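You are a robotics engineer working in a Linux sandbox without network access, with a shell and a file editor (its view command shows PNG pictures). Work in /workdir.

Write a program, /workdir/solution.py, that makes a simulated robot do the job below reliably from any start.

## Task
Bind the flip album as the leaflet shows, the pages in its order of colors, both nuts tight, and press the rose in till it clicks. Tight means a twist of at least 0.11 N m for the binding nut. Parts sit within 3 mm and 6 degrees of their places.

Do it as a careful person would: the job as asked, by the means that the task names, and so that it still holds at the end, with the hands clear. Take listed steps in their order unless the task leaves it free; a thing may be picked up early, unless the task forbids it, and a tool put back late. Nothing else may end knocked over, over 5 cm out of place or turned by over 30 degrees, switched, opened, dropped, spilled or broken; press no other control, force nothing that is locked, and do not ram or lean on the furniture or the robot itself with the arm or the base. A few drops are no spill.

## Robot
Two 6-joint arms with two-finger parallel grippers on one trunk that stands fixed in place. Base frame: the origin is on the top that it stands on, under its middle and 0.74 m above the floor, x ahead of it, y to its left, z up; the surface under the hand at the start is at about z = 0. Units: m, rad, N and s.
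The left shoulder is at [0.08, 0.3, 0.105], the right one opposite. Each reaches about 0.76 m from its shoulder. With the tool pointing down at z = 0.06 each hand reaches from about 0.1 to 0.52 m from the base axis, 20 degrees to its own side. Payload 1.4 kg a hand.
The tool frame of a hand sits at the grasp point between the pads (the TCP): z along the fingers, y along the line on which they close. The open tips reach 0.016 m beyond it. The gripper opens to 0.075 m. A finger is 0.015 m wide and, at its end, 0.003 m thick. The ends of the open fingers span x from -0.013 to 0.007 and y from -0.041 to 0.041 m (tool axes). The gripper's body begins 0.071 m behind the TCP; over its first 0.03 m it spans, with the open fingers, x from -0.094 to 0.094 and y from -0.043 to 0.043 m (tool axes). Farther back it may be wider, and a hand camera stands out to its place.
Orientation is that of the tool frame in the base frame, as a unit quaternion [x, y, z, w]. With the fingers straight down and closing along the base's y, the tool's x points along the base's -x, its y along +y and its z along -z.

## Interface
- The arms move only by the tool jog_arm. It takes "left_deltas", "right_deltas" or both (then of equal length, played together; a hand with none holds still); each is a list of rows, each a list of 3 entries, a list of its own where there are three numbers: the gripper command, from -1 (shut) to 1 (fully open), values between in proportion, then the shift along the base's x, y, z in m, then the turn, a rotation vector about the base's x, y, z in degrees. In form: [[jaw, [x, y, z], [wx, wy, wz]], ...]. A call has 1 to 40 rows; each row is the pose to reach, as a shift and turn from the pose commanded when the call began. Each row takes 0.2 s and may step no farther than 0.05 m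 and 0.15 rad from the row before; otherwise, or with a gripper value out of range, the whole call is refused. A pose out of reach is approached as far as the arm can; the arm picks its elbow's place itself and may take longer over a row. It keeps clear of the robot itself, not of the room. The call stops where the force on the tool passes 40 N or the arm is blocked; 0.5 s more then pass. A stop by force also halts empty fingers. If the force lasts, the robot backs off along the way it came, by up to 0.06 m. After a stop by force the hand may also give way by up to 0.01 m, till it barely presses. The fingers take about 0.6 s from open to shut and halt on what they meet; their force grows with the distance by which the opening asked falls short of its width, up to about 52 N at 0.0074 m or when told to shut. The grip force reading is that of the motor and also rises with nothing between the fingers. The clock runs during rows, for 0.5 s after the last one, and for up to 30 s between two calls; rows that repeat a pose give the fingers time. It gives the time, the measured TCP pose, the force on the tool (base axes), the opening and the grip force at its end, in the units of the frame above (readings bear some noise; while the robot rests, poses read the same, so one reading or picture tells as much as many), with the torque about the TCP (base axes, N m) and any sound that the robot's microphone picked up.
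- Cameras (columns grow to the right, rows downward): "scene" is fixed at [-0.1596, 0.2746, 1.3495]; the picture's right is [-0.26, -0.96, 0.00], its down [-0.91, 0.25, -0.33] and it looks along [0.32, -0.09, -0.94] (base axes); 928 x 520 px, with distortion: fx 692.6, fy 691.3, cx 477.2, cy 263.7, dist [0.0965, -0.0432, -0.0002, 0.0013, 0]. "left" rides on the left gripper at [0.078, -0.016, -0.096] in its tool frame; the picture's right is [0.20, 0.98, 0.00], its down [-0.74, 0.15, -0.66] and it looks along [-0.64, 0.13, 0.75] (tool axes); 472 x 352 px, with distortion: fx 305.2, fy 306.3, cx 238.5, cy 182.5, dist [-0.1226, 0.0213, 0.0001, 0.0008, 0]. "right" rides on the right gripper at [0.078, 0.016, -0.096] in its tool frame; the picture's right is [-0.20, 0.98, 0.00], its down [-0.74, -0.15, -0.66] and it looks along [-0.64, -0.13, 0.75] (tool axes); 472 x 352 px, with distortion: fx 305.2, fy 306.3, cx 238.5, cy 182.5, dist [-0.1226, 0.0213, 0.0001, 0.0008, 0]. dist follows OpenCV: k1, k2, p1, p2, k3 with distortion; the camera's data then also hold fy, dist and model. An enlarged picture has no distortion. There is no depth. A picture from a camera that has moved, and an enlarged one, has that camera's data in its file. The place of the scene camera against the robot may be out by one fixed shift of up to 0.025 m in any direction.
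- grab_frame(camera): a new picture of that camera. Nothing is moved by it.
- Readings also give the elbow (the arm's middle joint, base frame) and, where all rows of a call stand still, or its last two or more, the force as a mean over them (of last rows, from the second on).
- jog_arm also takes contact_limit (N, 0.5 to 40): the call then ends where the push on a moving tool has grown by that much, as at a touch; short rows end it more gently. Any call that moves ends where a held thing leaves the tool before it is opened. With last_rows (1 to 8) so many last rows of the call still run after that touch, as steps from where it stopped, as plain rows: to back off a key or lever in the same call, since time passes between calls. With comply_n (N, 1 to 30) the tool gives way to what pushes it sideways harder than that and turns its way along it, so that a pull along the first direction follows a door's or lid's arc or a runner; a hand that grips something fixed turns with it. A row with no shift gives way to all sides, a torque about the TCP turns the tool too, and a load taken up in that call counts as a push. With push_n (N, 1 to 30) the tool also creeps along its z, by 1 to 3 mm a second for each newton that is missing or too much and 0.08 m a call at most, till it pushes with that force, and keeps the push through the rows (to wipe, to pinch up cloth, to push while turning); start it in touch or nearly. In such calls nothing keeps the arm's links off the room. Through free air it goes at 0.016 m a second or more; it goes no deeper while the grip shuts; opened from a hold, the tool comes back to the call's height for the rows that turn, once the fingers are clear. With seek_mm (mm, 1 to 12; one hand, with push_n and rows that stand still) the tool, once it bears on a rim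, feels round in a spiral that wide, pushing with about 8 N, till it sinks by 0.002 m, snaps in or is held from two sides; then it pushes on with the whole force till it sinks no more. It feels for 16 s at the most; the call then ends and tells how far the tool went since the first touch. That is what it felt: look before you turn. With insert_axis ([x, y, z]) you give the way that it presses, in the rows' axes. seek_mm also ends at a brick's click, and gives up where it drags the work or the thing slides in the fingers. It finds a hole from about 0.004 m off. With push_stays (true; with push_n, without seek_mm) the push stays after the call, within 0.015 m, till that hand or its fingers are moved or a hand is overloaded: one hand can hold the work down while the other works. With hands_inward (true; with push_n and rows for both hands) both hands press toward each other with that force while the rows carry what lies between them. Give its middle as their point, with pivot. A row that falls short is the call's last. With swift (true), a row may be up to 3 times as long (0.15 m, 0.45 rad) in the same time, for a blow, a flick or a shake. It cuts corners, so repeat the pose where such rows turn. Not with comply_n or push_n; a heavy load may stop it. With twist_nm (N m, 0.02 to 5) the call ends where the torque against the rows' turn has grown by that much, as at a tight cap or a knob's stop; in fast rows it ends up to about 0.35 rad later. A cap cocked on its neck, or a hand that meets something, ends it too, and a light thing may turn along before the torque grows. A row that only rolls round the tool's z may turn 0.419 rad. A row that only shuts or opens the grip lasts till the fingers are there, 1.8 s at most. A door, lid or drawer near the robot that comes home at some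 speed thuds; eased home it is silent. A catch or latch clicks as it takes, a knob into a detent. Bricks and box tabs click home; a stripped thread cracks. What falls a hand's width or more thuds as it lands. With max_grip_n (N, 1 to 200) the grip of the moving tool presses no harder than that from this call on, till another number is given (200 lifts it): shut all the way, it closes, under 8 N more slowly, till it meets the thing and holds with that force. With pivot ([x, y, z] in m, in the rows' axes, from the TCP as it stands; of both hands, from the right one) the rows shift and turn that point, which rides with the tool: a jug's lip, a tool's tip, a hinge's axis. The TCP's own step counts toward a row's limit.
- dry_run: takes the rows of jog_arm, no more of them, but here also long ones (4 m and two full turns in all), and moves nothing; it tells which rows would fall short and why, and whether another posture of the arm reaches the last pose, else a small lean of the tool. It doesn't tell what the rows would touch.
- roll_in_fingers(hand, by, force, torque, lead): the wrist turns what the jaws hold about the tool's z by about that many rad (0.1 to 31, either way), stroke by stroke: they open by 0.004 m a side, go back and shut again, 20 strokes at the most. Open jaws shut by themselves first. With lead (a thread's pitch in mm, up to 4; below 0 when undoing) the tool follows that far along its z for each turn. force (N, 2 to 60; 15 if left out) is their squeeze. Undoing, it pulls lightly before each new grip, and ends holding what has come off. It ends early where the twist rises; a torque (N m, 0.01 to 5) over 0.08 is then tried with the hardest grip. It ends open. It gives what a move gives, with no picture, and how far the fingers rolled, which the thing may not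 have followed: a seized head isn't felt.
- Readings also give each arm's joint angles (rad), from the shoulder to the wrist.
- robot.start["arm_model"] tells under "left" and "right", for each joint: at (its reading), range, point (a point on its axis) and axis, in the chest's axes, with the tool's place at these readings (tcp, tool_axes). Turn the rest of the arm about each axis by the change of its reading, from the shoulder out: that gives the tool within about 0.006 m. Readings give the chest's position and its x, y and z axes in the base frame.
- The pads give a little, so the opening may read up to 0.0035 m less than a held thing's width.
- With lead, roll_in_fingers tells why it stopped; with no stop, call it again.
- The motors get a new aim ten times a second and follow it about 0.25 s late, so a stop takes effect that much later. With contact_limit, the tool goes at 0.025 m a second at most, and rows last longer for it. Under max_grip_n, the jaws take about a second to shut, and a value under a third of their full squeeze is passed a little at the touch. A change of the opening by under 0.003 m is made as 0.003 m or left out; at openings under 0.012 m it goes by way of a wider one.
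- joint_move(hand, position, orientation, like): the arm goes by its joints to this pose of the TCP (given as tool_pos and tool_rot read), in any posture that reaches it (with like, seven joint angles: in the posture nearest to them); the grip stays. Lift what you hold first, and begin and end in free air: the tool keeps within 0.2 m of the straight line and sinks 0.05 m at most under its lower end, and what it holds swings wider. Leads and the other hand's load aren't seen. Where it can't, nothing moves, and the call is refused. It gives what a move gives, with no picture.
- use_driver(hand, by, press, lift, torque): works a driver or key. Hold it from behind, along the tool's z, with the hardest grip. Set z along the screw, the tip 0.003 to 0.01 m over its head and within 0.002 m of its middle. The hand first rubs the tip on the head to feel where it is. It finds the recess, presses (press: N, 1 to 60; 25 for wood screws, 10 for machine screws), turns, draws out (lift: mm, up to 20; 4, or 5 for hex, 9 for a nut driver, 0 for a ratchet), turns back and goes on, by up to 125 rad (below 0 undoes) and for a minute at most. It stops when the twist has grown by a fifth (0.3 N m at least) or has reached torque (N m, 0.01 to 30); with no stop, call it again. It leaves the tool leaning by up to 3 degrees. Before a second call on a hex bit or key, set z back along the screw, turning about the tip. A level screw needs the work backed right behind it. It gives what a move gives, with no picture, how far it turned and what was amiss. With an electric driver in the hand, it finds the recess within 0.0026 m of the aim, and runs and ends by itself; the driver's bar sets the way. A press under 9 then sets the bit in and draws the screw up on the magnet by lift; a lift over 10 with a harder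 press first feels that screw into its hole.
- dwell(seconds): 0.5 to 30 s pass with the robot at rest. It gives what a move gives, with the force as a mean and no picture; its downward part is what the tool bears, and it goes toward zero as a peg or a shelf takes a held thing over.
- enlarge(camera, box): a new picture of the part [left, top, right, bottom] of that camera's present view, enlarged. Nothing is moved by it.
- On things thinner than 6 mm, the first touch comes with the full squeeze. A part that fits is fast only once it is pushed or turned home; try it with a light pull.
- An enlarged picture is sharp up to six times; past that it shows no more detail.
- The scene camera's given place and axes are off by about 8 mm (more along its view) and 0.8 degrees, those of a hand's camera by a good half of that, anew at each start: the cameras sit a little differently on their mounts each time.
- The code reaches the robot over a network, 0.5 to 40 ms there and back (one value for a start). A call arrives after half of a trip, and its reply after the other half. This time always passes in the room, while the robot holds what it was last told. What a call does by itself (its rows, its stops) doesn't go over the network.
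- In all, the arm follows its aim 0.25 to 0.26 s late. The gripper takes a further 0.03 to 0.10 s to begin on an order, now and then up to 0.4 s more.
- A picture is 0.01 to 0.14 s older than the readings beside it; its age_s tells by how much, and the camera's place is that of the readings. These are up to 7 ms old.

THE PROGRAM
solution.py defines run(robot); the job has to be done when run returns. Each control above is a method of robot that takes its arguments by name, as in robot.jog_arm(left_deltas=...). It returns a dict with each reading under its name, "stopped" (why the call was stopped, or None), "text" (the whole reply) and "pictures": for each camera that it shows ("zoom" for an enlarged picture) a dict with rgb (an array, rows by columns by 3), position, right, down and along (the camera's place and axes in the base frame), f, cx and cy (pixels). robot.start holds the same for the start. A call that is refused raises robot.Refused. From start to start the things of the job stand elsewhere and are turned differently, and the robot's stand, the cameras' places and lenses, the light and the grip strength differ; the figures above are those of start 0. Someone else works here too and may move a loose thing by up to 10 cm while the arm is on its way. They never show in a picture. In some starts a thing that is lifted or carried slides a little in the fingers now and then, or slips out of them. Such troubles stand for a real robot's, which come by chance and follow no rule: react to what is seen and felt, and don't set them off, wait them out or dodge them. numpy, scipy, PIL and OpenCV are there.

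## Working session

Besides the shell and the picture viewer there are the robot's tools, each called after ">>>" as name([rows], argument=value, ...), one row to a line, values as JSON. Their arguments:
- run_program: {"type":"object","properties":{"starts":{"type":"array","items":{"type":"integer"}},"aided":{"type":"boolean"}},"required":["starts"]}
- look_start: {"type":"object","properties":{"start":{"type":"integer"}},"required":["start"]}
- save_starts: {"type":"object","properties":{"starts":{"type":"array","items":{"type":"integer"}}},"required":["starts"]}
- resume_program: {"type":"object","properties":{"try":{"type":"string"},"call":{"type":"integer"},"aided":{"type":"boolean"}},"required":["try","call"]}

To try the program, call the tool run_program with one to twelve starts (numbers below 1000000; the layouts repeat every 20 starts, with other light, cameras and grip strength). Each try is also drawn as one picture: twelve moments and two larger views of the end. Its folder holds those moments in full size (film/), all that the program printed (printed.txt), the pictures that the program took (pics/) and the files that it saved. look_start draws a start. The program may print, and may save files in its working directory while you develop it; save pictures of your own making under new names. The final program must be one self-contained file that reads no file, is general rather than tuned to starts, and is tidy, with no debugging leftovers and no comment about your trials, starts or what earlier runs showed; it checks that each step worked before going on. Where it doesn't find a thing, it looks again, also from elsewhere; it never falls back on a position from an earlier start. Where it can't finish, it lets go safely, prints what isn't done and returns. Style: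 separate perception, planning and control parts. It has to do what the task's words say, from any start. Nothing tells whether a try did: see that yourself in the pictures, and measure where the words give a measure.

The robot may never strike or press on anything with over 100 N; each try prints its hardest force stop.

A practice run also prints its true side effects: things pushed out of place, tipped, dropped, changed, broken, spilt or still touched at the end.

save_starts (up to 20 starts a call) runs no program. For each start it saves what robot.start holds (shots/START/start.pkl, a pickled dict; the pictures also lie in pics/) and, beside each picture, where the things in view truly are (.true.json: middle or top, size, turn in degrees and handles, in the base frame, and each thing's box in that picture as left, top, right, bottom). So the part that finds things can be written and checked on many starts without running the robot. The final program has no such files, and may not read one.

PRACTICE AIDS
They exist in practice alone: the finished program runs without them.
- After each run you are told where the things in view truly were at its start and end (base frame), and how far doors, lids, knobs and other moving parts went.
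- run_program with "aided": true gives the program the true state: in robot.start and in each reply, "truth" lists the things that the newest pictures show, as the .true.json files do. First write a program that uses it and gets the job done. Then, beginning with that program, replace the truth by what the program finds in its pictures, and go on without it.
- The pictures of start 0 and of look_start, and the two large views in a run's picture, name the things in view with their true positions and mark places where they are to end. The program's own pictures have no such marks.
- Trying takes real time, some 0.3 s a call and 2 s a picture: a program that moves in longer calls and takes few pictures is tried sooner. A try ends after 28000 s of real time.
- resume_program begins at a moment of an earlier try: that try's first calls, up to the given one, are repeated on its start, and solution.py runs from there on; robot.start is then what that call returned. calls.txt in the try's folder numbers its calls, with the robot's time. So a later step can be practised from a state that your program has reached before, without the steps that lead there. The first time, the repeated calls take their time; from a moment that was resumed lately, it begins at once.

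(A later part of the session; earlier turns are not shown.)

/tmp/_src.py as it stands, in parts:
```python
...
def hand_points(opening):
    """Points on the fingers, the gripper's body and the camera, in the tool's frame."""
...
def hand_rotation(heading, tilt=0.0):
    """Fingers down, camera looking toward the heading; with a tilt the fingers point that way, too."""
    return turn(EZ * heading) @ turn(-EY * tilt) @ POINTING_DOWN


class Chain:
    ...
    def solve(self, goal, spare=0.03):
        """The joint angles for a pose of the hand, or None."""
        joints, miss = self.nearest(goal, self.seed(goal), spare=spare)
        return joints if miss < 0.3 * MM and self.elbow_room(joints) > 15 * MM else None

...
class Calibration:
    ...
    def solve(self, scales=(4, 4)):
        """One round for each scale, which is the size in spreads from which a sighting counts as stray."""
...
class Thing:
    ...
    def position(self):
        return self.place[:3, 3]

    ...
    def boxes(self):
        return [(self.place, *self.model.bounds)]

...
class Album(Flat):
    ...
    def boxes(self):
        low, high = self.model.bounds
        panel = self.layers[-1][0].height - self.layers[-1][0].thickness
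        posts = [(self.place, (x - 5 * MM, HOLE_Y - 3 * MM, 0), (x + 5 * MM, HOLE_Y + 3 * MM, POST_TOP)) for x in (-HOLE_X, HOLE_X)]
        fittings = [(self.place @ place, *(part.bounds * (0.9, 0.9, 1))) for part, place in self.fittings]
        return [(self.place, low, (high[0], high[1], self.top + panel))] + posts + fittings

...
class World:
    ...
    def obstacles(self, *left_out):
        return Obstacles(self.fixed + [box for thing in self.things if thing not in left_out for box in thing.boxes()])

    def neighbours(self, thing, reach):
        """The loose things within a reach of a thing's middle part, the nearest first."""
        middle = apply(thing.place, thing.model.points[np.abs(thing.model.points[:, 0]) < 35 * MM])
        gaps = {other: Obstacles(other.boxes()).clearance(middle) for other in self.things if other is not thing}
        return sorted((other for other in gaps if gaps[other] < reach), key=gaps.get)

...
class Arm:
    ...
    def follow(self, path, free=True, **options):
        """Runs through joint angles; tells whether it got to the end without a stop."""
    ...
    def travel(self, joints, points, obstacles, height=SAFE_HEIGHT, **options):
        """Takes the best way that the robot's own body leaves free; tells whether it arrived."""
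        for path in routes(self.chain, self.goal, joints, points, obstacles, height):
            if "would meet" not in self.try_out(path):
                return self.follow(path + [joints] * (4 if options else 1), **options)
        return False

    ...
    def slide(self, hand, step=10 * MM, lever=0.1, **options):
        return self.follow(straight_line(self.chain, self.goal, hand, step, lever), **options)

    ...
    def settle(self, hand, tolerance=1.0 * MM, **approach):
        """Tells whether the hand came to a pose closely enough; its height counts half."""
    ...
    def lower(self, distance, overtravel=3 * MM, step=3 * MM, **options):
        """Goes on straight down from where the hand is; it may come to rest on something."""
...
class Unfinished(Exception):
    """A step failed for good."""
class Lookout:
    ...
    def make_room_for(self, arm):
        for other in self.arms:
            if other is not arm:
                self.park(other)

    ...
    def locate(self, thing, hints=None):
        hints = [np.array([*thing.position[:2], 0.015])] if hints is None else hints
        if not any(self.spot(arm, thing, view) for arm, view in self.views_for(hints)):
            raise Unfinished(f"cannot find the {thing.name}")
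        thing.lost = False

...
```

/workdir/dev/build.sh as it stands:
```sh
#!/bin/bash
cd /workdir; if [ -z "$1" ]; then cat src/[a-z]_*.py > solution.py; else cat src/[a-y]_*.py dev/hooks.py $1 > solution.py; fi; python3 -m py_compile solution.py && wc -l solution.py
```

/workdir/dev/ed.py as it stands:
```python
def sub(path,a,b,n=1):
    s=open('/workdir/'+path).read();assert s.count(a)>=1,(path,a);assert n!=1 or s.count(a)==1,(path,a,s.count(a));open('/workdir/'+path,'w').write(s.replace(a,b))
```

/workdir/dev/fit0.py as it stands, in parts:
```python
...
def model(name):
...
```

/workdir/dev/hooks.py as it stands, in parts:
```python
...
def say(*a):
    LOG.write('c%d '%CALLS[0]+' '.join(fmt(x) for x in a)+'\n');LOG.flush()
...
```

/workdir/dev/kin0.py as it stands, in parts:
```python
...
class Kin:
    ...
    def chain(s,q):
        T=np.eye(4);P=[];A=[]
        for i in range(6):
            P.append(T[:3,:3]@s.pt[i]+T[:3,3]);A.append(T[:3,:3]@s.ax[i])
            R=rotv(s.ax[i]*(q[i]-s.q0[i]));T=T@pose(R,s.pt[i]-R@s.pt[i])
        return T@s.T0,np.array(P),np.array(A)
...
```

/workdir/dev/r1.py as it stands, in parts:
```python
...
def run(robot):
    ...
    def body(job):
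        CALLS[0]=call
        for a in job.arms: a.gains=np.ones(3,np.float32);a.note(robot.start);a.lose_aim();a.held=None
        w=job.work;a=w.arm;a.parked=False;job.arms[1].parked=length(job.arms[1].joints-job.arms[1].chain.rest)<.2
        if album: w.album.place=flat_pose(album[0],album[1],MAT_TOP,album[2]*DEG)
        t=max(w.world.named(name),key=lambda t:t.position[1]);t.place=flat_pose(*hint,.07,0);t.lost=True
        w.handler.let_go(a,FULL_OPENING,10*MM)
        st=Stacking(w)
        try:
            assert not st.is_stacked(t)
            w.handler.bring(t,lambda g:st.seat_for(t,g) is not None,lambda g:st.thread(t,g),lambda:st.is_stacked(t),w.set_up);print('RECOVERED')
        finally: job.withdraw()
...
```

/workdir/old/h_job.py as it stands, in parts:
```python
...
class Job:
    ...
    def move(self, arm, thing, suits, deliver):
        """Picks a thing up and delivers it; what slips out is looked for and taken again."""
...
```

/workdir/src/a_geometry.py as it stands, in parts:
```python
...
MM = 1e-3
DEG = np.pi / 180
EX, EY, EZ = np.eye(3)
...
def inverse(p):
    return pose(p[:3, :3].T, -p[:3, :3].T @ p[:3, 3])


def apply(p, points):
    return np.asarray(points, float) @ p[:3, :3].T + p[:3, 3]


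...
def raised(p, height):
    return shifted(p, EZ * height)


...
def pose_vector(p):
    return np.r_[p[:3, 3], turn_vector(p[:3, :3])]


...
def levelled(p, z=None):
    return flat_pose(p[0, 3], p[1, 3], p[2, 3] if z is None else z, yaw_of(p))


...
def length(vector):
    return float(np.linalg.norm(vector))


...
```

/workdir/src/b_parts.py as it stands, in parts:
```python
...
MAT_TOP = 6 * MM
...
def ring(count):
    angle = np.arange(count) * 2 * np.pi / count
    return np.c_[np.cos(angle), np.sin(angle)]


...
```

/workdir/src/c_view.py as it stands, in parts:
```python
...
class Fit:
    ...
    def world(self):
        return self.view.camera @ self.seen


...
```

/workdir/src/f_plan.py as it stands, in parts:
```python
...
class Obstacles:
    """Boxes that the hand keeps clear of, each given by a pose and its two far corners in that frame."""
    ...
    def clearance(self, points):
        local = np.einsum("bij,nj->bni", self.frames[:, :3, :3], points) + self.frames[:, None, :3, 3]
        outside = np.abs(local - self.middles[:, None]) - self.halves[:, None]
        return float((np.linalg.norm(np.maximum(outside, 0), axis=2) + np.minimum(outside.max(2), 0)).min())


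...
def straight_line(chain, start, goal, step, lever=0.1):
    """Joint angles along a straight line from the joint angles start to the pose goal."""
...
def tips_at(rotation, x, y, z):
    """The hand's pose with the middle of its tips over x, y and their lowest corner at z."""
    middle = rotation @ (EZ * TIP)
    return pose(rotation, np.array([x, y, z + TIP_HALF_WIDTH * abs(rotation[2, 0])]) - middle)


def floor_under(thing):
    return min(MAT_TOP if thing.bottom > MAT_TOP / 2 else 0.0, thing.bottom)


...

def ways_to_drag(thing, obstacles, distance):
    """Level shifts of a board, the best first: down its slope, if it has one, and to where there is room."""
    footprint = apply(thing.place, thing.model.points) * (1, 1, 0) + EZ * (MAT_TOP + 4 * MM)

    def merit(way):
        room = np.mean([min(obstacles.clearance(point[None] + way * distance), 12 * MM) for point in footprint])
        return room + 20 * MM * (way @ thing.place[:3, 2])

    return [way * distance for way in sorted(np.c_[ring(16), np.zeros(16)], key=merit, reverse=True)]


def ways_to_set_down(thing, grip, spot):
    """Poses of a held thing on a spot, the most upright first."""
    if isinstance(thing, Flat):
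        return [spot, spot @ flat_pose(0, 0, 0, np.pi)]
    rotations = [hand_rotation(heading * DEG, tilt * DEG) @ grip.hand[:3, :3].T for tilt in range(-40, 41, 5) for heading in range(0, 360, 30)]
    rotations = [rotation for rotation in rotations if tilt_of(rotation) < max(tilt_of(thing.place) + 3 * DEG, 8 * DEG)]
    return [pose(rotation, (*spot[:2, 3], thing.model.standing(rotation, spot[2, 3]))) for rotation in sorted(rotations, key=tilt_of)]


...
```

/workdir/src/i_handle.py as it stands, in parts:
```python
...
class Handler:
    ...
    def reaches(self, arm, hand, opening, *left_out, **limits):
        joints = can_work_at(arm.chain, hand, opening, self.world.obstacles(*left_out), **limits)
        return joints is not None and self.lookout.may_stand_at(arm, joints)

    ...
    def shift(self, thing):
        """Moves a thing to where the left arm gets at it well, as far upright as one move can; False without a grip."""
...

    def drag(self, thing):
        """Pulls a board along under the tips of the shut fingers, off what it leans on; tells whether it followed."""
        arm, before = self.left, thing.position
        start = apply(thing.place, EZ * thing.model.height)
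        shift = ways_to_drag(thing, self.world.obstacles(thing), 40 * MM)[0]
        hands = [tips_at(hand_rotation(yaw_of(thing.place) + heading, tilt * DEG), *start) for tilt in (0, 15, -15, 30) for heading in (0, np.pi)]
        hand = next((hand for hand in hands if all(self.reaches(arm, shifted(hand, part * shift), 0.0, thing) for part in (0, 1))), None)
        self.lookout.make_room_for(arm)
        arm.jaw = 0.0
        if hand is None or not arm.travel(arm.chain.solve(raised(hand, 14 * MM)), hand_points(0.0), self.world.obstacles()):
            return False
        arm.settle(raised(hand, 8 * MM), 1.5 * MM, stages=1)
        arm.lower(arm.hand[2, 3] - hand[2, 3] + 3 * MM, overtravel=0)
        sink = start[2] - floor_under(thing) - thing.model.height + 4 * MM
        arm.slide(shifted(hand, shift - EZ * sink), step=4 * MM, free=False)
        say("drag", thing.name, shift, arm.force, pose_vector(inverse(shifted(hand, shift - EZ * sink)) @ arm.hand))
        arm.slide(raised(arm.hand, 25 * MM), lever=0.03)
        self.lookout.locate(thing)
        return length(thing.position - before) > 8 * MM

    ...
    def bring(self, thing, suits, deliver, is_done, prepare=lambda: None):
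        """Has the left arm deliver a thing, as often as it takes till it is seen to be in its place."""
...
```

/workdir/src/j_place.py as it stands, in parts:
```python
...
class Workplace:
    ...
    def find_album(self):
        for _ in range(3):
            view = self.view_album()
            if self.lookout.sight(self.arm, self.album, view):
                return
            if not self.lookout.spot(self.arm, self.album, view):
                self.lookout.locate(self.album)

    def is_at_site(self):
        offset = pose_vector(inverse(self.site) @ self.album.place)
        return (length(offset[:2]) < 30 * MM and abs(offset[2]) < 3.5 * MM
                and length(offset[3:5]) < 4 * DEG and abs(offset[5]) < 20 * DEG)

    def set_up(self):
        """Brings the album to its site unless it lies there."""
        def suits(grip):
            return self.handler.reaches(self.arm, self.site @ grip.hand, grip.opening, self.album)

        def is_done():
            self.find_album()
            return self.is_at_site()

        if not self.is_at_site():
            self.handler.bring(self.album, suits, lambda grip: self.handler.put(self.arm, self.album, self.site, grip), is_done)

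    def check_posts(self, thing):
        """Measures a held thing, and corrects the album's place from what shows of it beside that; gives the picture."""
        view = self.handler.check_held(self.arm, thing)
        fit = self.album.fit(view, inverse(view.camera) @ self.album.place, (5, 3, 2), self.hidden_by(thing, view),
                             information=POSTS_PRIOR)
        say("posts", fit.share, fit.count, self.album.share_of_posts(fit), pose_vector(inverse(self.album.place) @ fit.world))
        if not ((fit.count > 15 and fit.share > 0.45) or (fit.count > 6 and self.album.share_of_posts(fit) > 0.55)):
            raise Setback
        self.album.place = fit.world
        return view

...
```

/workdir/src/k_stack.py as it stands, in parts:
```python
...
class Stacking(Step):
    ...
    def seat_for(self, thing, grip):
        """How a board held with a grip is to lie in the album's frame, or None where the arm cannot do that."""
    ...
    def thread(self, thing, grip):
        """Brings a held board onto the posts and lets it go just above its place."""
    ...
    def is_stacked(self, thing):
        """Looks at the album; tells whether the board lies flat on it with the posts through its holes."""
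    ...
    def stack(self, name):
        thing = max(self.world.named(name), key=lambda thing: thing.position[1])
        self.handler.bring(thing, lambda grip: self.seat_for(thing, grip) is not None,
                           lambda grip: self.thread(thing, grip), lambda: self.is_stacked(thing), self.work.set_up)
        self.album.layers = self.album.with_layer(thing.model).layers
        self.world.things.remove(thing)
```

View /workdir/v/a.png

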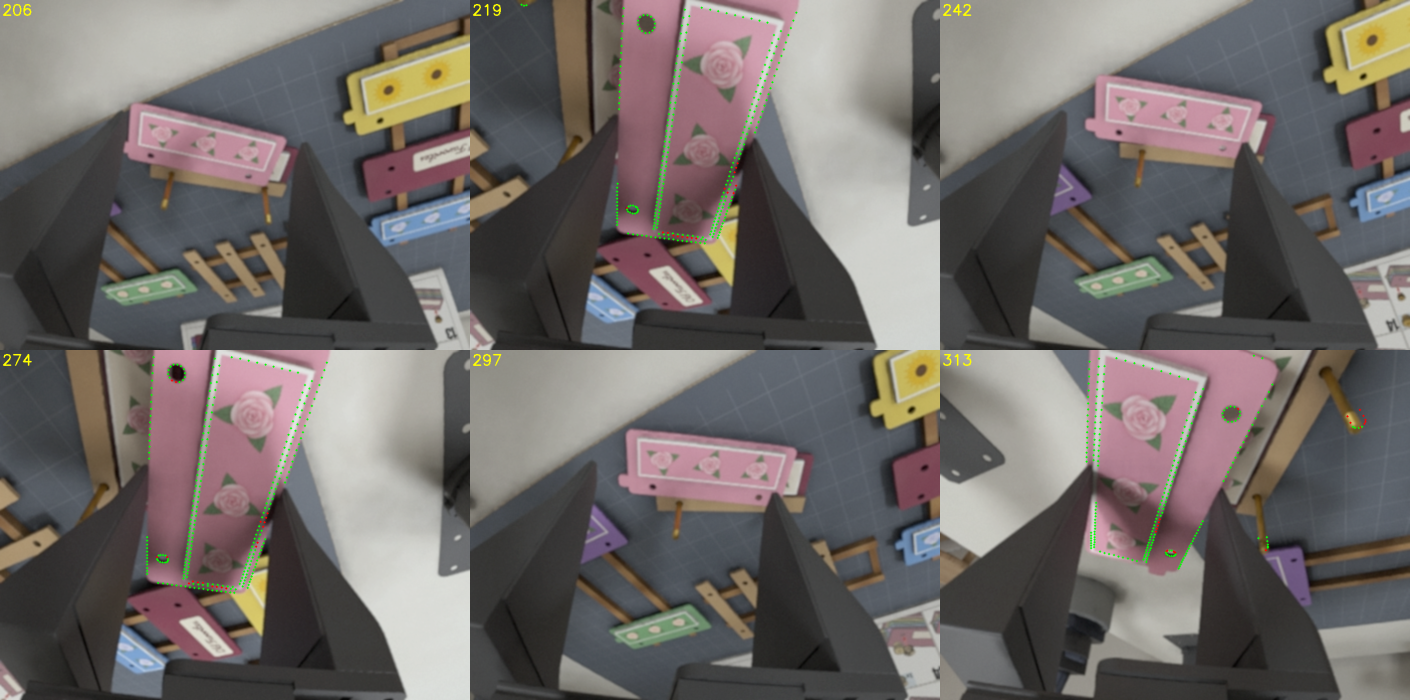

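```bash
cd /workdir; cat src/b_robot.py | sed -n 1,60p; cat src/m_nuts.py src/l_fit.py src/y_job.py src/z_main.py; grep -l drag runs/05[023]*/log.txt
```

```text
# ------------------------------------------------------------------------------------------- robot model

FULL_OPENING = 75 * MM
TIP = 16 * MM
TIP_HALF_WIDTH = 6.5 * MM
POINTING_DOWN = np.diag([-1.0, 1, -1])
# The outline of the finger on the +y side in the tool's frame, with y counted from its pad.
FINGER_OUTLINE = np.array([(8, 22.1, -50), (7.6, 6.8, -12.1), (6.7, 2.5, 16), (6.7, 0, 16), (-6.4, -0.3, 16),
                           (-53.9, 2.2, -38)]) * MM
# Cross sections of a finger: z, x from, x to, y from, y to.
FINGER_SECTIONS = np.array([(16, -6.5, 6.7, 0, 2.6), (-12, -31, 7.6, 0, 7), (-53, -60, 8, 2, 25),
                            (-72, -60, 8, 2, 25)]) * MM
PALM = np.array([(x, y, z) for x in (-60, 8) for y in (-75, 75) for z in (-80, -67)]) * MM


def on_finger(points, side, opening):
    return (points + EY * opening / 2) * (1, side, 1)


def section_corners(sections):
    return np.array([(x, y, z) for z, x0, x1, y0, y1 in sections for x in (x0, x1) for y in (y0, y1)])


@functools.lru_cache(maxsize=64)
def hand_points(opening):
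    """Points on the fingers, the gripper's body and the camera, in the tool's frame."""
    heights = np.array([16, 12, 7, 0, -8, -18, -30, -42, -56]) * MM
    sections = np.stack([np.interp(-heights, -FINGER_SECTIONS[:, 0], column) for column in FINGER_SECTIONS.T], 1)
    finger = np.array([(x, y, z) for z, x0, x1, y0, y1 in sections
                       for x in np.linspace(x0, x1, 2 + int((x1 - x0) / 0.012)) for y in (y0, y1)])
    body = np.array([(x, y, z) for x in (-85, -55, -25, 10) for y in (-50, 0, 50) for z in (-71, -130)]) * MM
    camera = np.array([(x, y, z) for x in (55, 100) for y in (-38, 0, 38) for z in (-80, -125)]) * MM
    return np.vstack([on_finger(finger, -1, opening), on_finger(finger, 1, opening), body, camera])


def hand_rotation(heading, tilt=0.0):
    """Fingers down, camera looking toward the heading; with a tilt the fingers point that way, too."""
    return turn(EZ * heading) @ turn(-EY * tilt) @ POINTING_DOWN


class Chain:
    """An arm's kinematics as its readings have it."""

    USED = [0, 1, 3, 4, 5, 6]
    SAG_RESERVE = np.array([0, 0, 0, 0.045, 0, 0])
    LINK_MASSES = np.array([1.4, 1.0, 0.4, 0.4, 0.7])

    def __init__(self, start, side):
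        model, chest = start["arm_model"][side], np.array(start["chest position"])
        self.rest = np.array(model["at"])[self.USED]
        self.low, self.high = np.array(model["range"])[self.USED].T
        self.high = self.high - self.SAG_RESERVE
        self.points = np.array(model["point"])[self.USED] + chest
        self.axes = unit(np.array(model["axis"])[self.USED])
        self.tool = pose(nearest_rotation(np.array(model["tool_axes"]).T), np.array(model["tcp"]) + chest)
        self.screws = np.zeros((6, 4, 4))
        for screw, axis, point in zip(self.screws, self.axes, self.points):
            screw[:3, :3], screw[:3, 3] = skew(axis), np.cross(point, axis)

    def frames(self, joints):
class Screwing(Fitting):
    """Puts a nut on a post and screws it down, stroke by stroke.

    Toward the end of the thread the hand presses on the nut, so that the light album cannot turn along.
    """

    THREAD_START = 47.5 * MM
    HALF_WAY = 45 * MM
    SWING = 2.05
    FREE_STROKES = 6
    OPENING = 38 * MM
    TIGHT = 0.11
    PUSH = 20
    ALBUM_PRIOR = pose_information(3 * MM, 3 * MM, 1 * MM, 0.2 * DEG, 0.2 * DEG, 5 * DEG)
    POST_PRIOR = pose_information(1 * MM, 1 * MM, 0.02 * MM, 0.01 * DEG, 0.01 * DEG, 0.01 * DEG)

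    def __init__(self, work, hole):
        super().__init__(work)
        self.hole, self.idle_torques, self.twists, self.short_steps = hole, [], [0.0] * 7, 0

    @property
    def head(self):
        return apply(self.album.place, self.hole + EZ * (self.HALF_WAY - NUT.foot))

    @property
    def stroke_start(self):
        return pose(hand_rotation(self.arm.chain.bearing(self.head) + self.SWING), self.head + EZ * (TIP - 5 * MM))

    @property
    def swing_left(self):
        return wrap(yaw_of(self.arm.hand) - np.pi - self.arm.chain.bearing(self.head)) + self.SWING

    def measure(self, thing):
        """Goes by the post itself where that shows, as the cover has play on it."""
        view, post = self.work.check_posts(thing), self.album.place @ pose(None, self.hole)
        view = self.arm.look_closely(view, apply(post, EZ * POST_TOP), 30 * MM)
        hidden = self.work.hidden_by(thing, view)
        fit = fit_edges(view, lambda at, reach: match_outline(view, [POST_THREAD], at, reach, hidden=hidden),
                        inverse(view.camera) @ post, (6, 4, 3, 2), information=self.POST_PRIOR)
        say("post", fit.share, fit.count, pose_vector(inverse(post) @ fit.world), noted(view, fit))
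        if fit.share > 0.65 and fit.count > 6:
            self.album.place = fit.world @ pose(None, -self.hole)

    def drop_on_post(self, nut, grip, seat):
        arm, search = self.arm, Search(yaw_of(seat @ grip.hand), 0.8 * MM, 0.45 * MM)
        arm.set_jaw(0, 30)
        for _ in range(10):
            self.hover(nut, grip, seat, search.best() + EZ * (POST_TOP + 3 * MM - self.THREAD_START))
            arm.lower(self.foot_offset(nut, seat)[2], overtravel=1 * MM, step=2 * MM)
            offset = self.foot_offset(nut, seat)
            self.handler.check_held(arm, nut, strictly=False)
            say("   in", offset * 1e3, "along", -offset @ turn(EZ * yaw_of(seat @ grip.hand)) * 1e3, "then", self.foot_offset(nut, seat) * 1e3, arm.force)
            if self.foot_offset(nut, seat)[2] < 3 * MM:
                return self.release(nut, seat)
            say("MISSED", nut.name)
            search.miss(offset)
            arm.slide(raised(arm.hand, 20 * MM), step=5 * MM)
        raise Setback

    def take_nut(self, force):
        """Winds the wrist back, looks where the album lies and grips the nut. Gives its axis in the hand's frame, or None."""
        arm, album = self.arm, self.album
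        joints = arm.chain.solve(raised(self.stroke_start, 22 * MM))
        arm.jaw = self.OPENING
        if joints is None or not arm.travel(joints, hand_points(arm.jaw), self.world.obstacles(album), height=0.07, swift=True):
            return None
        view = arm.look()
        fit = album.fit(view, inverse(view.camera) @ album.place, (10, 7, 5, 3, 2), information=self.ALBUM_PRIOR)
        say("album", fit.share, fit.count, pose_vector(inverse(album.place) @ fit.world), nut_truth(arm.robot))
        if fit.share < 0.6 or fit.spread > 1.0 * MM:
            return None
        album.place = levelled(fit.world, MAT_TOP)
        if not arm.settle(raised(self.stroke_start, 13 * MM), 2 * MM, stages=1, run_up=5 * MM):
            return None
        arm.lower(arm.hand[2, 3] - self.stroke_start[2, 3], overtravel=1.5 * MM)
        say("   off", pose_vector(inverse(self.stroke_start) @ arm.hand))
        checkpoint("stroke")
        arm.set_jaw(0, force)
        return apply(inverse(arm.hand), self.head) * (1, 0, 1) if arm.holds(NUT.width) else None

    def is_tight(self):
        """Whether the twist has been well above the mark a few times, or above it so often that something must slip."""
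        highest = np.sort(self.twists)
        return highest[-3:].mean() > 1.6 * self.TIGHT or highest[-7:].mean() > 1.3 * self.TIGHT

    def turn_pressing(self, axis):
        """One stroke in steps, which get short where the twist rises."""
        arm, height = self.arm, self.arm.hand[2, 3]
        while self.swing_left > 0.12 and height - arm.hand[2, 3] < 9 * MM and not self.is_tight():
            if arm.force[2] < 0.7 * self.PUSH:
                arm.press(self.PUSH, 1.0)
            if self.short_steps:
                arm.roll(axis, 0.15, push_n=self.PUSH)
            elif arm.roll(axis, min(self.swing_left, 1.38), push_n=self.PUSH, twist_nm=0.15):
                self.idle_torques.append(arm.torque[2])
            else:
                self.short_steps = 4
                continue
            self.twists.append(arm.torque[2] - np.median(self.idle_torques + [0.06, 0.06]))
            self.short_steps = 3 if self.twists[-1] > 0.08 else max(self.short_steps - 1, 0)
            say("   roll", self.swing_left, "tw", arm.torque[2], self.twists[-1], arm.force, arm.opening, (arm.hand[2, 3] - height) * 1e3,
                (arm.look(), nut_truth(arm.robot))[1] if self.short_steps else "")
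        arm.stop_pressing()
        say("   eased", arm.force, (arm.hand[2, 3] - height) * 1e3)

    def screw_down(self):
        arm, strokes = self.arm, 0
        for _ in range(20):
            free = strokes < self.FREE_STROKES
            axis = self.take_nut(25 if free else 200)
            if axis is not None:
                strokes += 1
                if free:
                    arm.roll(axis, self.swing_left, sink=8 * MM, swift=True)
                else:
                    self.turn_pressing(axis)
            arm.set_jaw(self.OPENING)
            say("   open", arm.force, (arm.hand[2, 3] - self.stroke_start[2, 3]) * 1e3)
            arm.slide(raised(arm.hand, max(self.stroke_start[2, 3] + 22 * MM - arm.hand[2, 3], 0)))
            if self.is_tight():
                return
            if axis is None:
                self.work.find_album()
                self.work.set_up()
        raise Unfinished("the nut does not get tight")

    def fasten(self):
        nut = min(self.world.named("nut"), key=lambda nut: self.arm.chain.radius(nut.position))
        self.bring(nut, self.hole + EZ * self.THREAD_START, self.drop_on_post)
        self.book(nut, self.hole + EZ * self.HALF_WAY)
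        checkpoint("nut on")
        self.screw_down()
        self.work.find_album()


class Decorating(Fitting):
    """Sets the rose into its hole in the front cover and presses it home."""

    PLAY, LEAN = 15 * MM, 40 * DEG
    PEG, YIELD = 4 * MM, 0.06 * MM

    @property
    def has_clicked(self):
        return any(word in sound for sound in self.arm.sounds for word in ("snap", "click"))

    def press(self, hardest):
        for force in (7, 12, hardest):
            if not self.has_clicked:
                self.arm.press(force, 1.4)
                say("   press", force, self.arm.force, self.arm.hand[2, 3] * 1e3, self.arm.sounds)

    def feel_distance(self, rose, seat):
        """Corrects the rose's distance from the camera, now that its peg is known to bear on the cover."""
        arm = self.arm
        self.handler.check_held(arm, rose, strictly=False)
        sight = arm.held[:3, 3] - arm.mount[:3, 3]
        sunk = self.PEG - self.YIELD * arm.force[2] - self.foot_offset(rose, seat)[2]
        arm.held = shifted(arm.held, sight * sunk / (arm.hand[2, :3] @ sight))
        say("   felt", sunk * 1e3, self.foot_offset(rose, seat) * 1e3, arm.held[:3, 3] * 1e3)

    def insert(self, rose, grip, seat):
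        """Lets go of the rose only once it has clicked."""
        arm, search = self.arm, Search(yaw_of(seat @ grip.hand), 1.0 * MM, 0.6 * MM)
        arm.sounds.clear()
        arm.set_jaw(0, 18)
        for attempt in range(10):
            self.hover(rose, grip, seat, search.best() + EZ * (self.PEG + 3 * MM))
            arm.lower(self.foot_offset(rose, seat)[2] - 2 * MM, overtravel=0, step=1.5 * MM)
            say("   in", self.foot_offset(rose, seat) * 1e3, arm.force)
            self.press(16 + attempt)
            if self.has_clicked:
                arm.stop_pressing()
                return self.release(rose, seat)
            self.feel_distance(rose, seat)
            search.miss(self.foot_offset(rose, seat))
            tips_clear = lowest(inverse(self.album.place) @ arm.hand, hand_points(ROSE.width)) - self.album.top > self.PEG - 1 * MM
            arm.stop_pressing()
            arm.slide(raised(arm.hand, 15 * MM), step=5 * MM)
            if not tips_clear:
                break
        raise Setback

    def decorate(self):
        rose, foot = self.world.named("rose")[0], apply(self.album.layers[-1][1], ROSE_HOLE)
        self.bring(rose, foot, self.insert)
        self.book(rose, foot)

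    def is_seated(self, thing, foot):
        return super().is_seated(thing, foot) and self.has_clicked


class Fitting(Step):
    """Brings a round part to its seat on top of the album. foot is where its lowest point is to be."""

    PLAY, LEAN = 7 * MM, 20 * DEG

    def seat_for(self, thing, grip, foot):
        """How a part held with a grip is to stand in the album's frame, or None where the arm cannot do that."""
        if grip.pitch > 38 * DEG:
            return None
        bearing = self.arm.chain.bearing(apply(self.album.place, foot)) - yaw_of(self.album.place)
        for swing in sorted(range(-105, 106, 15), key=lambda swing: abs(swing + 60)):
            seat = flat_pose(*(foot - EZ * thing.model.foot), bearing + swing * DEG + np.pi - yaw_of(grip.hand))
            if self.handler.reaches(self.arm, raised(self.album.place @ seat @ grip.hand, 2 * MM), thing.model.width + 6 * MM,
                                    thing, lift=25 * MM, room=1 * MM):
                return seat
        return None

    def measure(self, thing):
        self.work.check_posts(thing)

    def hover(self, thing, grip, seat, offset):
        """Measures a held part and the album, then holds the part upright at an offset from a seat."""
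        arm, foot = self.arm, EZ * thing.model.foot
        above = raised(self.album.place @ seat @ grip.hand, offset[2] + 18 * MM)
        self.handler.carry(arm, thing, shifted(above, -above[:3, 0] * (1, 1, 0) * 6 * MM), SAFE_HEIGHT)
        self.measure(thing)
        lean = np.cross((arm.hand @ arm.held)[:3, 2], EZ)
        hand = pose(turn(lean * (length(lean) > 4 * DEG)) @ arm.hand[:3, :3])
        goal = apply(self.album.place, apply(seat, foot) + offset)
        arm.settle(shifted(hand, goal - apply(hand @ arm.held, foot)), 0.6 * MM, stages=1)
        say("   hover", self.foot_offset(thing, seat) * 1e3, "aim", offset * 1e3)

    def foot_offset(self, thing, seat):
        foot = EZ * thing.model.foot
        return apply(inverse(self.album.place) @ self.arm.hand @ self.arm.held, foot) - apply(seat, foot)

    def release(self, thing, seat):
        thing.place = self.album.place @ seat
        self.handler.let_go(self.arm, thing.model.width + 7 * MM)

    def is_seated(self, thing, foot):
        """Looks at the album; tells whether the part stands upright at its seat."""
        if not self.work.was_delivered(thing):
            return False
        seat = pose(None, foot - EZ * thing.model.foot)
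        view = self.work.view_with(self.album.with_fitting(thing.model, seat))
        thing.place = goal = self.album.place @ seat
        if not self.work.lookout.sight(self.arm, thing, view):
            self.work.lookout.locate(thing)
        say("seated", thing.name, (thing.position - goal[:3, 3]) * 1e3, tilt_of(thing.place) / DEG)
        return length((thing.position - goal[:3, 3])[:2]) < self.PLAY and tilt_of(thing.place) < self.LEAN

    def bring(self, thing, foot, deliver):
        self.handler.bring(thing, lambda grip: self.seat_for(thing, grip, foot) is not None,
                           lambda grip: deliver(thing, grip, self.seat_for(thing, grip, foot)),
                           lambda: self.is_seated(thing, foot), self.work.set_up)

    def book(self, thing, foot):
        """From now on the part counts as one with the album."""
        self.album.fittings.append((thing.model, pose(None, foot - EZ * thing.model.foot)))
        self.world.things.remove(thing)


class Job:
    """The steps in their order, and what is left of them."""

    def __init__(self, robot):
        self.arms = [Arm(robot, "left"), Arm(robot, "right")]
        self.lookout = Lookout(self.arms, World())
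        self.work = None
        self.steps = ([("find the parts", self.prepare, ())]
                      + [(f"stack the {name}" + " page" * (name in PAGE_ORDER) + " cover" * (name == "front"), self.stack, (name,))
                         for name in LAYERS]
                      + [("tighten a nut", self.fasten, (hole,)) for hole in BOARDS["back"].holes()]
                      + [("press the rose in", self.decorate, ())])

    def prepare(self):
        self.lookout.survey()
        self.work = Workplace(self.lookout)
        checkpoint("surveyed")
        self.work.clear_the_way()

    def stack(self, name):
        Stacking(self.work).stack(name)

    def fasten(self, hole):
        Screwing(self.work, hole).fasten()

    def decorate(self):
        Decorating(self.work).decorate()

    def do(self):
        while self.steps:
            title, step, arguments = self.steps[0]
            checkpoint(title)
            step(*arguments)
            self.steps.pop(0)

    def withdraw(self):
        """Sets down whatever a hand still holds, and takes both hands away."""
        for arm in self.arms:
            if arm.held is not None:
                arm.touch_down()
            if not arm.parked:
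                arm.stop_pressing()
                arm.set_jaw(arm.opening + 12 * MM)
                arm.slide(raised(arm.hand, max(0.11 - arm.hand[2, 3], 0)), lever=0.03)
                self.lookout.park(arm)


def run(robot):
    job = Job(robot)
    try:
        job.do()
        print("The album is bound, both nuts are tight and the rose has clicked in.")
    except (Unfinished, robot.Refused) as trouble:
        print(f"Stopped: {trouble}. Not done: " + ", ".join(title for title, _, _ in job.steps) + ".")
    finally:
        job.withdraw()
```

```bash
cd /workdir; cat > /tmp/e.py <<'EOF'
exec(open('/workdir/dev/ed.py').read())
s=open('src/f_plan.py').read()
a=s.index('def ways_to_drag');b=s.index('def ways_to_set_down')
s=s[:a]+'''def sweeps_for(thing, obstacles):
    """Strokes of the shut tips that begin behind a board's edge and skim what lies below it, the best first.

    They go down its slope, if it has one, and to where there is room.
    """
    footprint = apply(thing.place, thing.model.points) * (1, 1, 0) + EZ * (MAT_TOP + 4 * MM)
    corners = apply(thing.place, thing.model.corners()) - thing.position

    def merit(way):
        room = np.mean([min(obstacles.clearance(point[None] + way * 40 * MM), 12 * MM) for point in footprint])
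        return room + 30 * MM * (way @ thing.place[:3, 2])

    def skimming(hand):
        heights = np.arange(0, 80) * MM
        return raised(hand, next((z for z in heights if obstacles.clearance(apply(raised(hand, z), hand_points(0.0))) > 1 * MM), 80 * MM))

    for way in sorted(np.c_[ring(4), np.zeros(4)] @ levelled(thing.place)[:3, :3].T, key=merit, reverse=True)[:2]:
        stations = [thing.position + way * ((corners @ way).min() + ahead) for ahead in np.arange(-9, 60, 4) * MM]
        for tilt, side in itertools.product((0, 15, -15, 30), (1, -1)):
            rotation = hand_rotation(np.arctan2(way[1], way[0]) + side * np.pi / 2, tilt * DEG)
            yield [skimming(tips_at(rotation, x, y, floor_under(thing) + 0.5 * MM)) for x, y, _ in stations]


'''+s[b:]
open('src/f_plan.py','w').write(s)
s=open('src/i_handle.py').read()
a=s.index('    def drag(');b=s.index('    def bring(')
s=s[:a]+'''    def sweep_aside(self, thing):
        """Sweeps a board off what it leans on with the tips of the shut fingers; tells whether it moved."""
        arm, before = self.left, thing.position
        stroke = next((hands for hands in sweeps_for(thing, self.world.obstacles(thing))
                       if all(self.reaches(arm, hand, 0.0, thing, room=0) for hand in hands[::8] + hands[-1:])), None)
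        self.lookout.make_room_for(arm)
        arm.jaw = 0.0
        if stroke is None or not arm.travel(arm.chain.solve(raised(stroke[0], 15 * MM)), hand_points(0.0), self.world.obstacles()):
            return False
        arm.settle(raised(stroke[0], 10 * MM), 1.5 * MM, stages=1)
        arm.lower(arm.hand[2, 3] - stroke[0][2, 3], overtravel=1 * MM)
        say("sweep from", thing.name, stroke[0][:3, 3], pose_vector(inverse(stroke[0]) @ arm.hand), [round(hand[2, 3] * 1e3) for hand in stroke])
        path = [arm.goal]
        for hand in stroke[1:]:
            path += straight_line(arm.chain, path[-1], hand, 4.5 * MM)
        arm.follow(path[1:], free=False)
        say("swept", thing.name, stroke[-1][:3, 3], arm.force, pose_vector(inverse(stroke[-1]) @ arm.hand), arm.reply["stopped"])
        arm.slide(raised(arm.hand, 25 * MM), lever=0.03)
        self.lookout.locate(thing)
        return length(thing.position - before) > 6 * MM

    def rearrange(self, thing):
        """Shifts a thing. Where the fingers find no room, it is swept free or a neighbour is shifted instead."""
        moves = [self.shift] + [self.sweep_aside] * isinstance(thing, Flat)
        leans = abs(thing.place[2, 1]) > np.sin(10 * DEG)
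        if any(move(thing) for move in (moves[::-1] if leans else moves)):
            return
        if not any(self.shift(neighbour) for neighbour in self.world.neighbours(thing, 35 * MM)):
            raise Unfinished(f"no way to take hold of the {thing.name}")
        self.lookout.locate(thing)

'''+s[b:]
open('src/i_handle.py','w').write(s)
sub('src/j_place.py','''        if not self.is_at_site():
            self.handler.bring(''','''        if not self.is_at_site():
            self.handler.bring(''')
sub('src/j_place.py','''    def check_posts(self, thing):''','''    def is_on_album(self, thing):
        outline = apply(thing.place, thing.model.points) * (1, 1, 0) + EZ * (self.album.position[2] + 2 * MM)
        return Obstacles(self.album.boxes()).clearance(outline) < 4 * MM

    def get_ready_for(self, thing):
        """Sets a board apart that has fallen on or against the album, and brings the album to its site."""
        if self.is_on_album(thing):
            for _ in range(4):
                self.handler.rearrange(thing)
                if not self.is_on_album(thing):
                    self.find_album()
                    break
        self.set_up()

    def check_posts(self, thing):''')
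sub('src/k_stack.py','''        self.handler.bring(thing, lambda grip: self.seat_for(thing, grip) is not None,
                           lambda grip: self.thread(thing, grip), lambda: self.is_stacked(thing), self.work.set_up)''','''        self.handler.bring(thing, lambda grip: self.seat_for(thing, grip) is not None, lambda grip: self.thread(thing, grip),
                           lambda: self.is_stacked(thing), lambda: self.work.get_ready_for(thing))''')
sub('dev/r1.py','lambda:st.is_stacked(t),w.set_up)','lambda:st.is_stacked(t),lambda:w.get_ready_for(t))')
EOF
python3 /tmp/e.py; sed -n 1,128p src/a_geometry.py | grep -n "def levelled" -A6; dev/build.sh dev/r1.py; python3 dev/lint.py
```

```text
97:def levelled(p, z=None):
98-    return flat_pose(p[0, 3], p[1, 3], p[2, 3] if z is None else z, yaw_of(p))
99-
100-
101-def wrap(angle):
102-    return (angle + np.pi) % (2 * np.pi) - np.pi
103-
2710 solution.py
unknown attrs ['ModuleType', 'Pickler', 'Unpickler', 'WeakSet', 'as_matrix', 'as_rotvec', 'dry_run', 'enlarge', 'flush', 'format_exc', 'from_matrix', 'from_quat', 'grab_frame', 'islice', 'jog_arm', 'lru_cache', 'modules', 'product', 'write']
unused ['guarded', 'run', 'do', 'persistent_id', 'persistent_load', 'PICS']
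```

>>> resume_program(try="047_start120", call=390, aided=true)

```text
start 120: the program ran to its end; ended at 681 s after 1023 calls; force stops 0; side effects: none; picture: runs/054_start120/film.png
truly, at the start (base frame, m): back cover middle [0.164, 0.191, 0.031], turned 152.0 degrees; spacer strip middle [0.435, 0.306, 0.017], turned 0.0 degrees; album page middle [0.34, 0.031, 0.019], turned -90.0 degrees; spacer strip middle [0.435, 0.263, 0.017], turned 0.0 degrees; album page middle [0.254, 0.401, 0.019], turned -90.0 degrees; spacer strip middle [0.435, 0.22, 0.017], turned 0.0 degrees; album page middle [0.426, 0.031, 0.019], turned -90.0 degrees; spacer strip middle [0.435, 0.177, 0.017], turned 0.0 degrees; album page middle [0.426, 0.401, 0.019], turned -90.0 degrees; spacer strip middle [0.435, 0.134, 0.017], turned 0.0 degrees; album page middle [0.254, 0.031, 0.017], turned -90.0 degrees; front cover middle [0.34, 0.405, 0.017], turned -90.0 degrees; binding nut middle [0.365, -0.126, 0.015], turned -45.0 degrees; binding nut middle [0.336, -0.183, 0.01], turned 19.0 degrees; paper rose middle [0.207, 0.57, 0.016], turned 97.0 degrees; spacer rest middle [0.435, 0.22, 0.011], turned -90.0 degrees
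truly, at the end (base frame, m): back cover middle [0.242, 0.176, 0.033], turned -121.0 degrees; album page middle [0.241, 0.173, 0.018], turned -121.0 degrees; album page middle [0.241, 0.173, 0.025], turned -121.0 degrees; album page middle [0.241, 0.173, 0.032], turned -121.0 degrees; spacer strip middle [0.26, 0.167, 0.033], turned -121.0 degrees; album page middle [0.153, 0.21, 0.007], turned -117.0 degrees; spacer strip middle [0.435, 0.134, 0.017], turned 0.0 degrees; album page middle [0.254, 0.031, 0.017], turned -90.0 degrees; front cover middle [0.34, 0.405, 0.017], turned -90.0 degrees; binding nut middle [0.365, -0.126, 0.015], turned -45.0 degrees; binding nut middle [0.336, -0.183, 0.01], turned 19.0 degrees; paper rose middle [0.207, 0.57, 0.016], turned 97.0 degrees; spacer rest middle [0.435, 0.22, 0.011], turned -90.0 degrees; project board middle [0.475, 0.22, 0.003], turned -90.0 degrees; page rest middle [0.34, 0.405, 0.011], turned -90.0 degrees; leaflet middle [0.656, 0.22, 0.139], turned -90.0 degrees
case 120
arrange(thing)
    ~~~~~~~~~~~~~~^^^^^^^
  File "solution.py", line 2078, in rearrange
    raise Unfinished(f"no way to take hold of the {thing.name}")
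sol.Unfinished: no way to take hold of the blue
```

>>> resume_program(try="047_start127", call=312, aided=true)

```text
start 127: the program ran to its end; ended at 489 s after 62 calls; force stops 0; side effects: none; picture: runs/055_start127/film.png
truly, at the start (base frame, m): spacer strip middle [0.424, 0.26, 0.017], turned 0.0 degrees; album page middle [0.328, -0.015, 0.019], turned -90.0 degrees; spacer strip middle [0.424, 0.217, 0.017], turned 0.0 degrees; album page middle [0.243, 0.355, 0.019], turned -90.0 degrees; spacer strip middle [0.424, 0.174, 0.017], turned 0.0 degrees; album page middle [0.414, -0.015, 0.019], turned -90.0 degrees; spacer strip middle [0.424, 0.131, 0.017], turned 0.0 degrees; album page middle [0.415, 0.355, 0.019], turned -90.0 degrees; spacer strip middle [0.424, 0.088, 0.017], turned 0.0 degrees; album page middle [0.242, -0.015, 0.017], turned -90.0 degrees; front cover middle [0.329, 0.359, 0.017], turned -90.0 degrees; binding nut middle [0.381, -0.146, 0.015], turned -55.0 degrees; binding nut middle [0.185, -0.165, 0.015], turned -35.0 degrees; paper rose middle [0.493, 0.383, 0.016], turned -131.0 degrees; page rest middle [0.329, 0.359, 0.011], turned -90.0 degrees; spacer rest middle [0.424, 0.174, 0.011], turned -90.0 degrees
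truly, at the end (base frame, m): back cover middle [0.262, 0.175, 0.033], turned -124.0 degrees; spacer strip middle [0.279, 0.163, 0.012], turned 56.0 degrees; album page middle [0.26, 0.171, 0.018], turned -124.0 degrees; spacer strip middle [0.278, 0.163, 0.019], turned 55.0 degrees; album page middle [0.259, 0.172, 0.025], turned -125.0 degrees; spacer strip middle [0.424, 0.174, 0.017], turned 0.0 degrees; album page middle [0.414, -0.015, 0.018], turned -90.0 degrees; spacer strip middle [0.424, 0.131, 0.017], turned 0.0 degrees; album page middle [0.415, 0.355, 0.018], turned -90.0 degrees; spacer strip middle [0.424, 0.088, 0.017], turned 0.0 degrees; album page middle [0.242, -0.015, 0.016], turned -90.0 degrees; front cover middle [0.329, 0.359, 0.017], turned -90.0 degrees; binding nut middle [0.381, -0.146, 0.015], turned -55.0 degrees; binding nut middle [0.185, -0.165, 0.015], turned -35.0 degrees; paper rose middle [0.493, 0.383, 0.016], turned -131.0 degrees; page rest middle [0.329, 0.359, 0.01], turned -90.0 degrees
case 127
RECOVERED
```

>>> resume_program(try="047_start122", call=192, aided=true)

```text
start 122: the program ran to its end; ended at 857 s after 366 calls; force stops 0; side effects: none; picture: runs/056_start122/film.png
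truly, at the start (base frame, m): back cover middle [0.233, 0.209, 0.033], turned -174.0 degrees; spacer strip middle [0.426, 0.26, 0.017], turned 1.0 degrees; album page middle [0.336, -0.016, 0.019], turned -89.0 degrees; spacer strip middle [0.426, 0.217, 0.017], turned 1.0 degrees; album page middle [0.243, 0.352, 0.019], turned -89.0 degrees; spacer strip middle [0.427, 0.174, 0.017], turned 1.0 degrees; album page middle [0.422, -0.015, 0.019], turned -89.0 degrees; spacer strip middle [0.428, 0.131, 0.017], turned 1.0 degrees; album page middle [0.415, 0.355, 0.019], turned -89.0 degrees; spacer strip middle [0.429, 0.088, 0.017], turned 1.0 degrees; album page middle [0.25, -0.018, 0.017], turned -89.0 degrees; front cover middle [0.329, 0.358, 0.017], turned -89.0 degrees; binding nut middle [0.213, -0.184, 0.015], turned 172.0 degrees; binding nut middle [0.157, -0.075, 0.009], turned 24.0 degrees; paper rose middle [0.19, 0.487, 0.016], turned -40.0 degrees; page rest middle [0.329, 0.358, 0.011], turned -89.0 degrees
truly, at the end (base frame, m): back cover middle [0.262, 0.172, 0.033], turned -124.0 degrees; spacer strip middle [0.278, 0.161, 0.012], turned -124.0 degrees; album page middle [0.259, 0.168, 0.018], turned -124.0 degrees; spacer strip middle [0.426, 0.214, 0.017], turned 1.0 degrees; album page middle [0.243, 0.352, 0.019], turned -89.0 degrees; spacer strip middle [0.427, 0.171, 0.017], turned 1.0 degrees; album page middle [0.422, -0.015, 0.019], turned -89.0 degrees; spacer strip middle [0.428, 0.128, 0.017], turned 1.0 degrees; album page middle [0.415, 0.355, 0.019], turned -89.0 degrees; spacer strip middle [0.429, 0.085, 0.017], turned 1.0 degrees; album page middle [0.25, -0.018, 0.017], turned -89.0 degrees; front cover middle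 [0.329, 0.358, 0.017], turned -89.0 degrees; binding nut middle [0.213, -0.184, 0.015], turned 172.0 degrees; binding nut middle [0.157, -0.075, 0.009], turned 24.0 degrees; paper rose middle [0.19, 0.487, 0.016], turned -40.0 degrees; page rest middle [0.329, 0.358, 0.011], turned -89.0 degrees
case 122
RECOVERED
```

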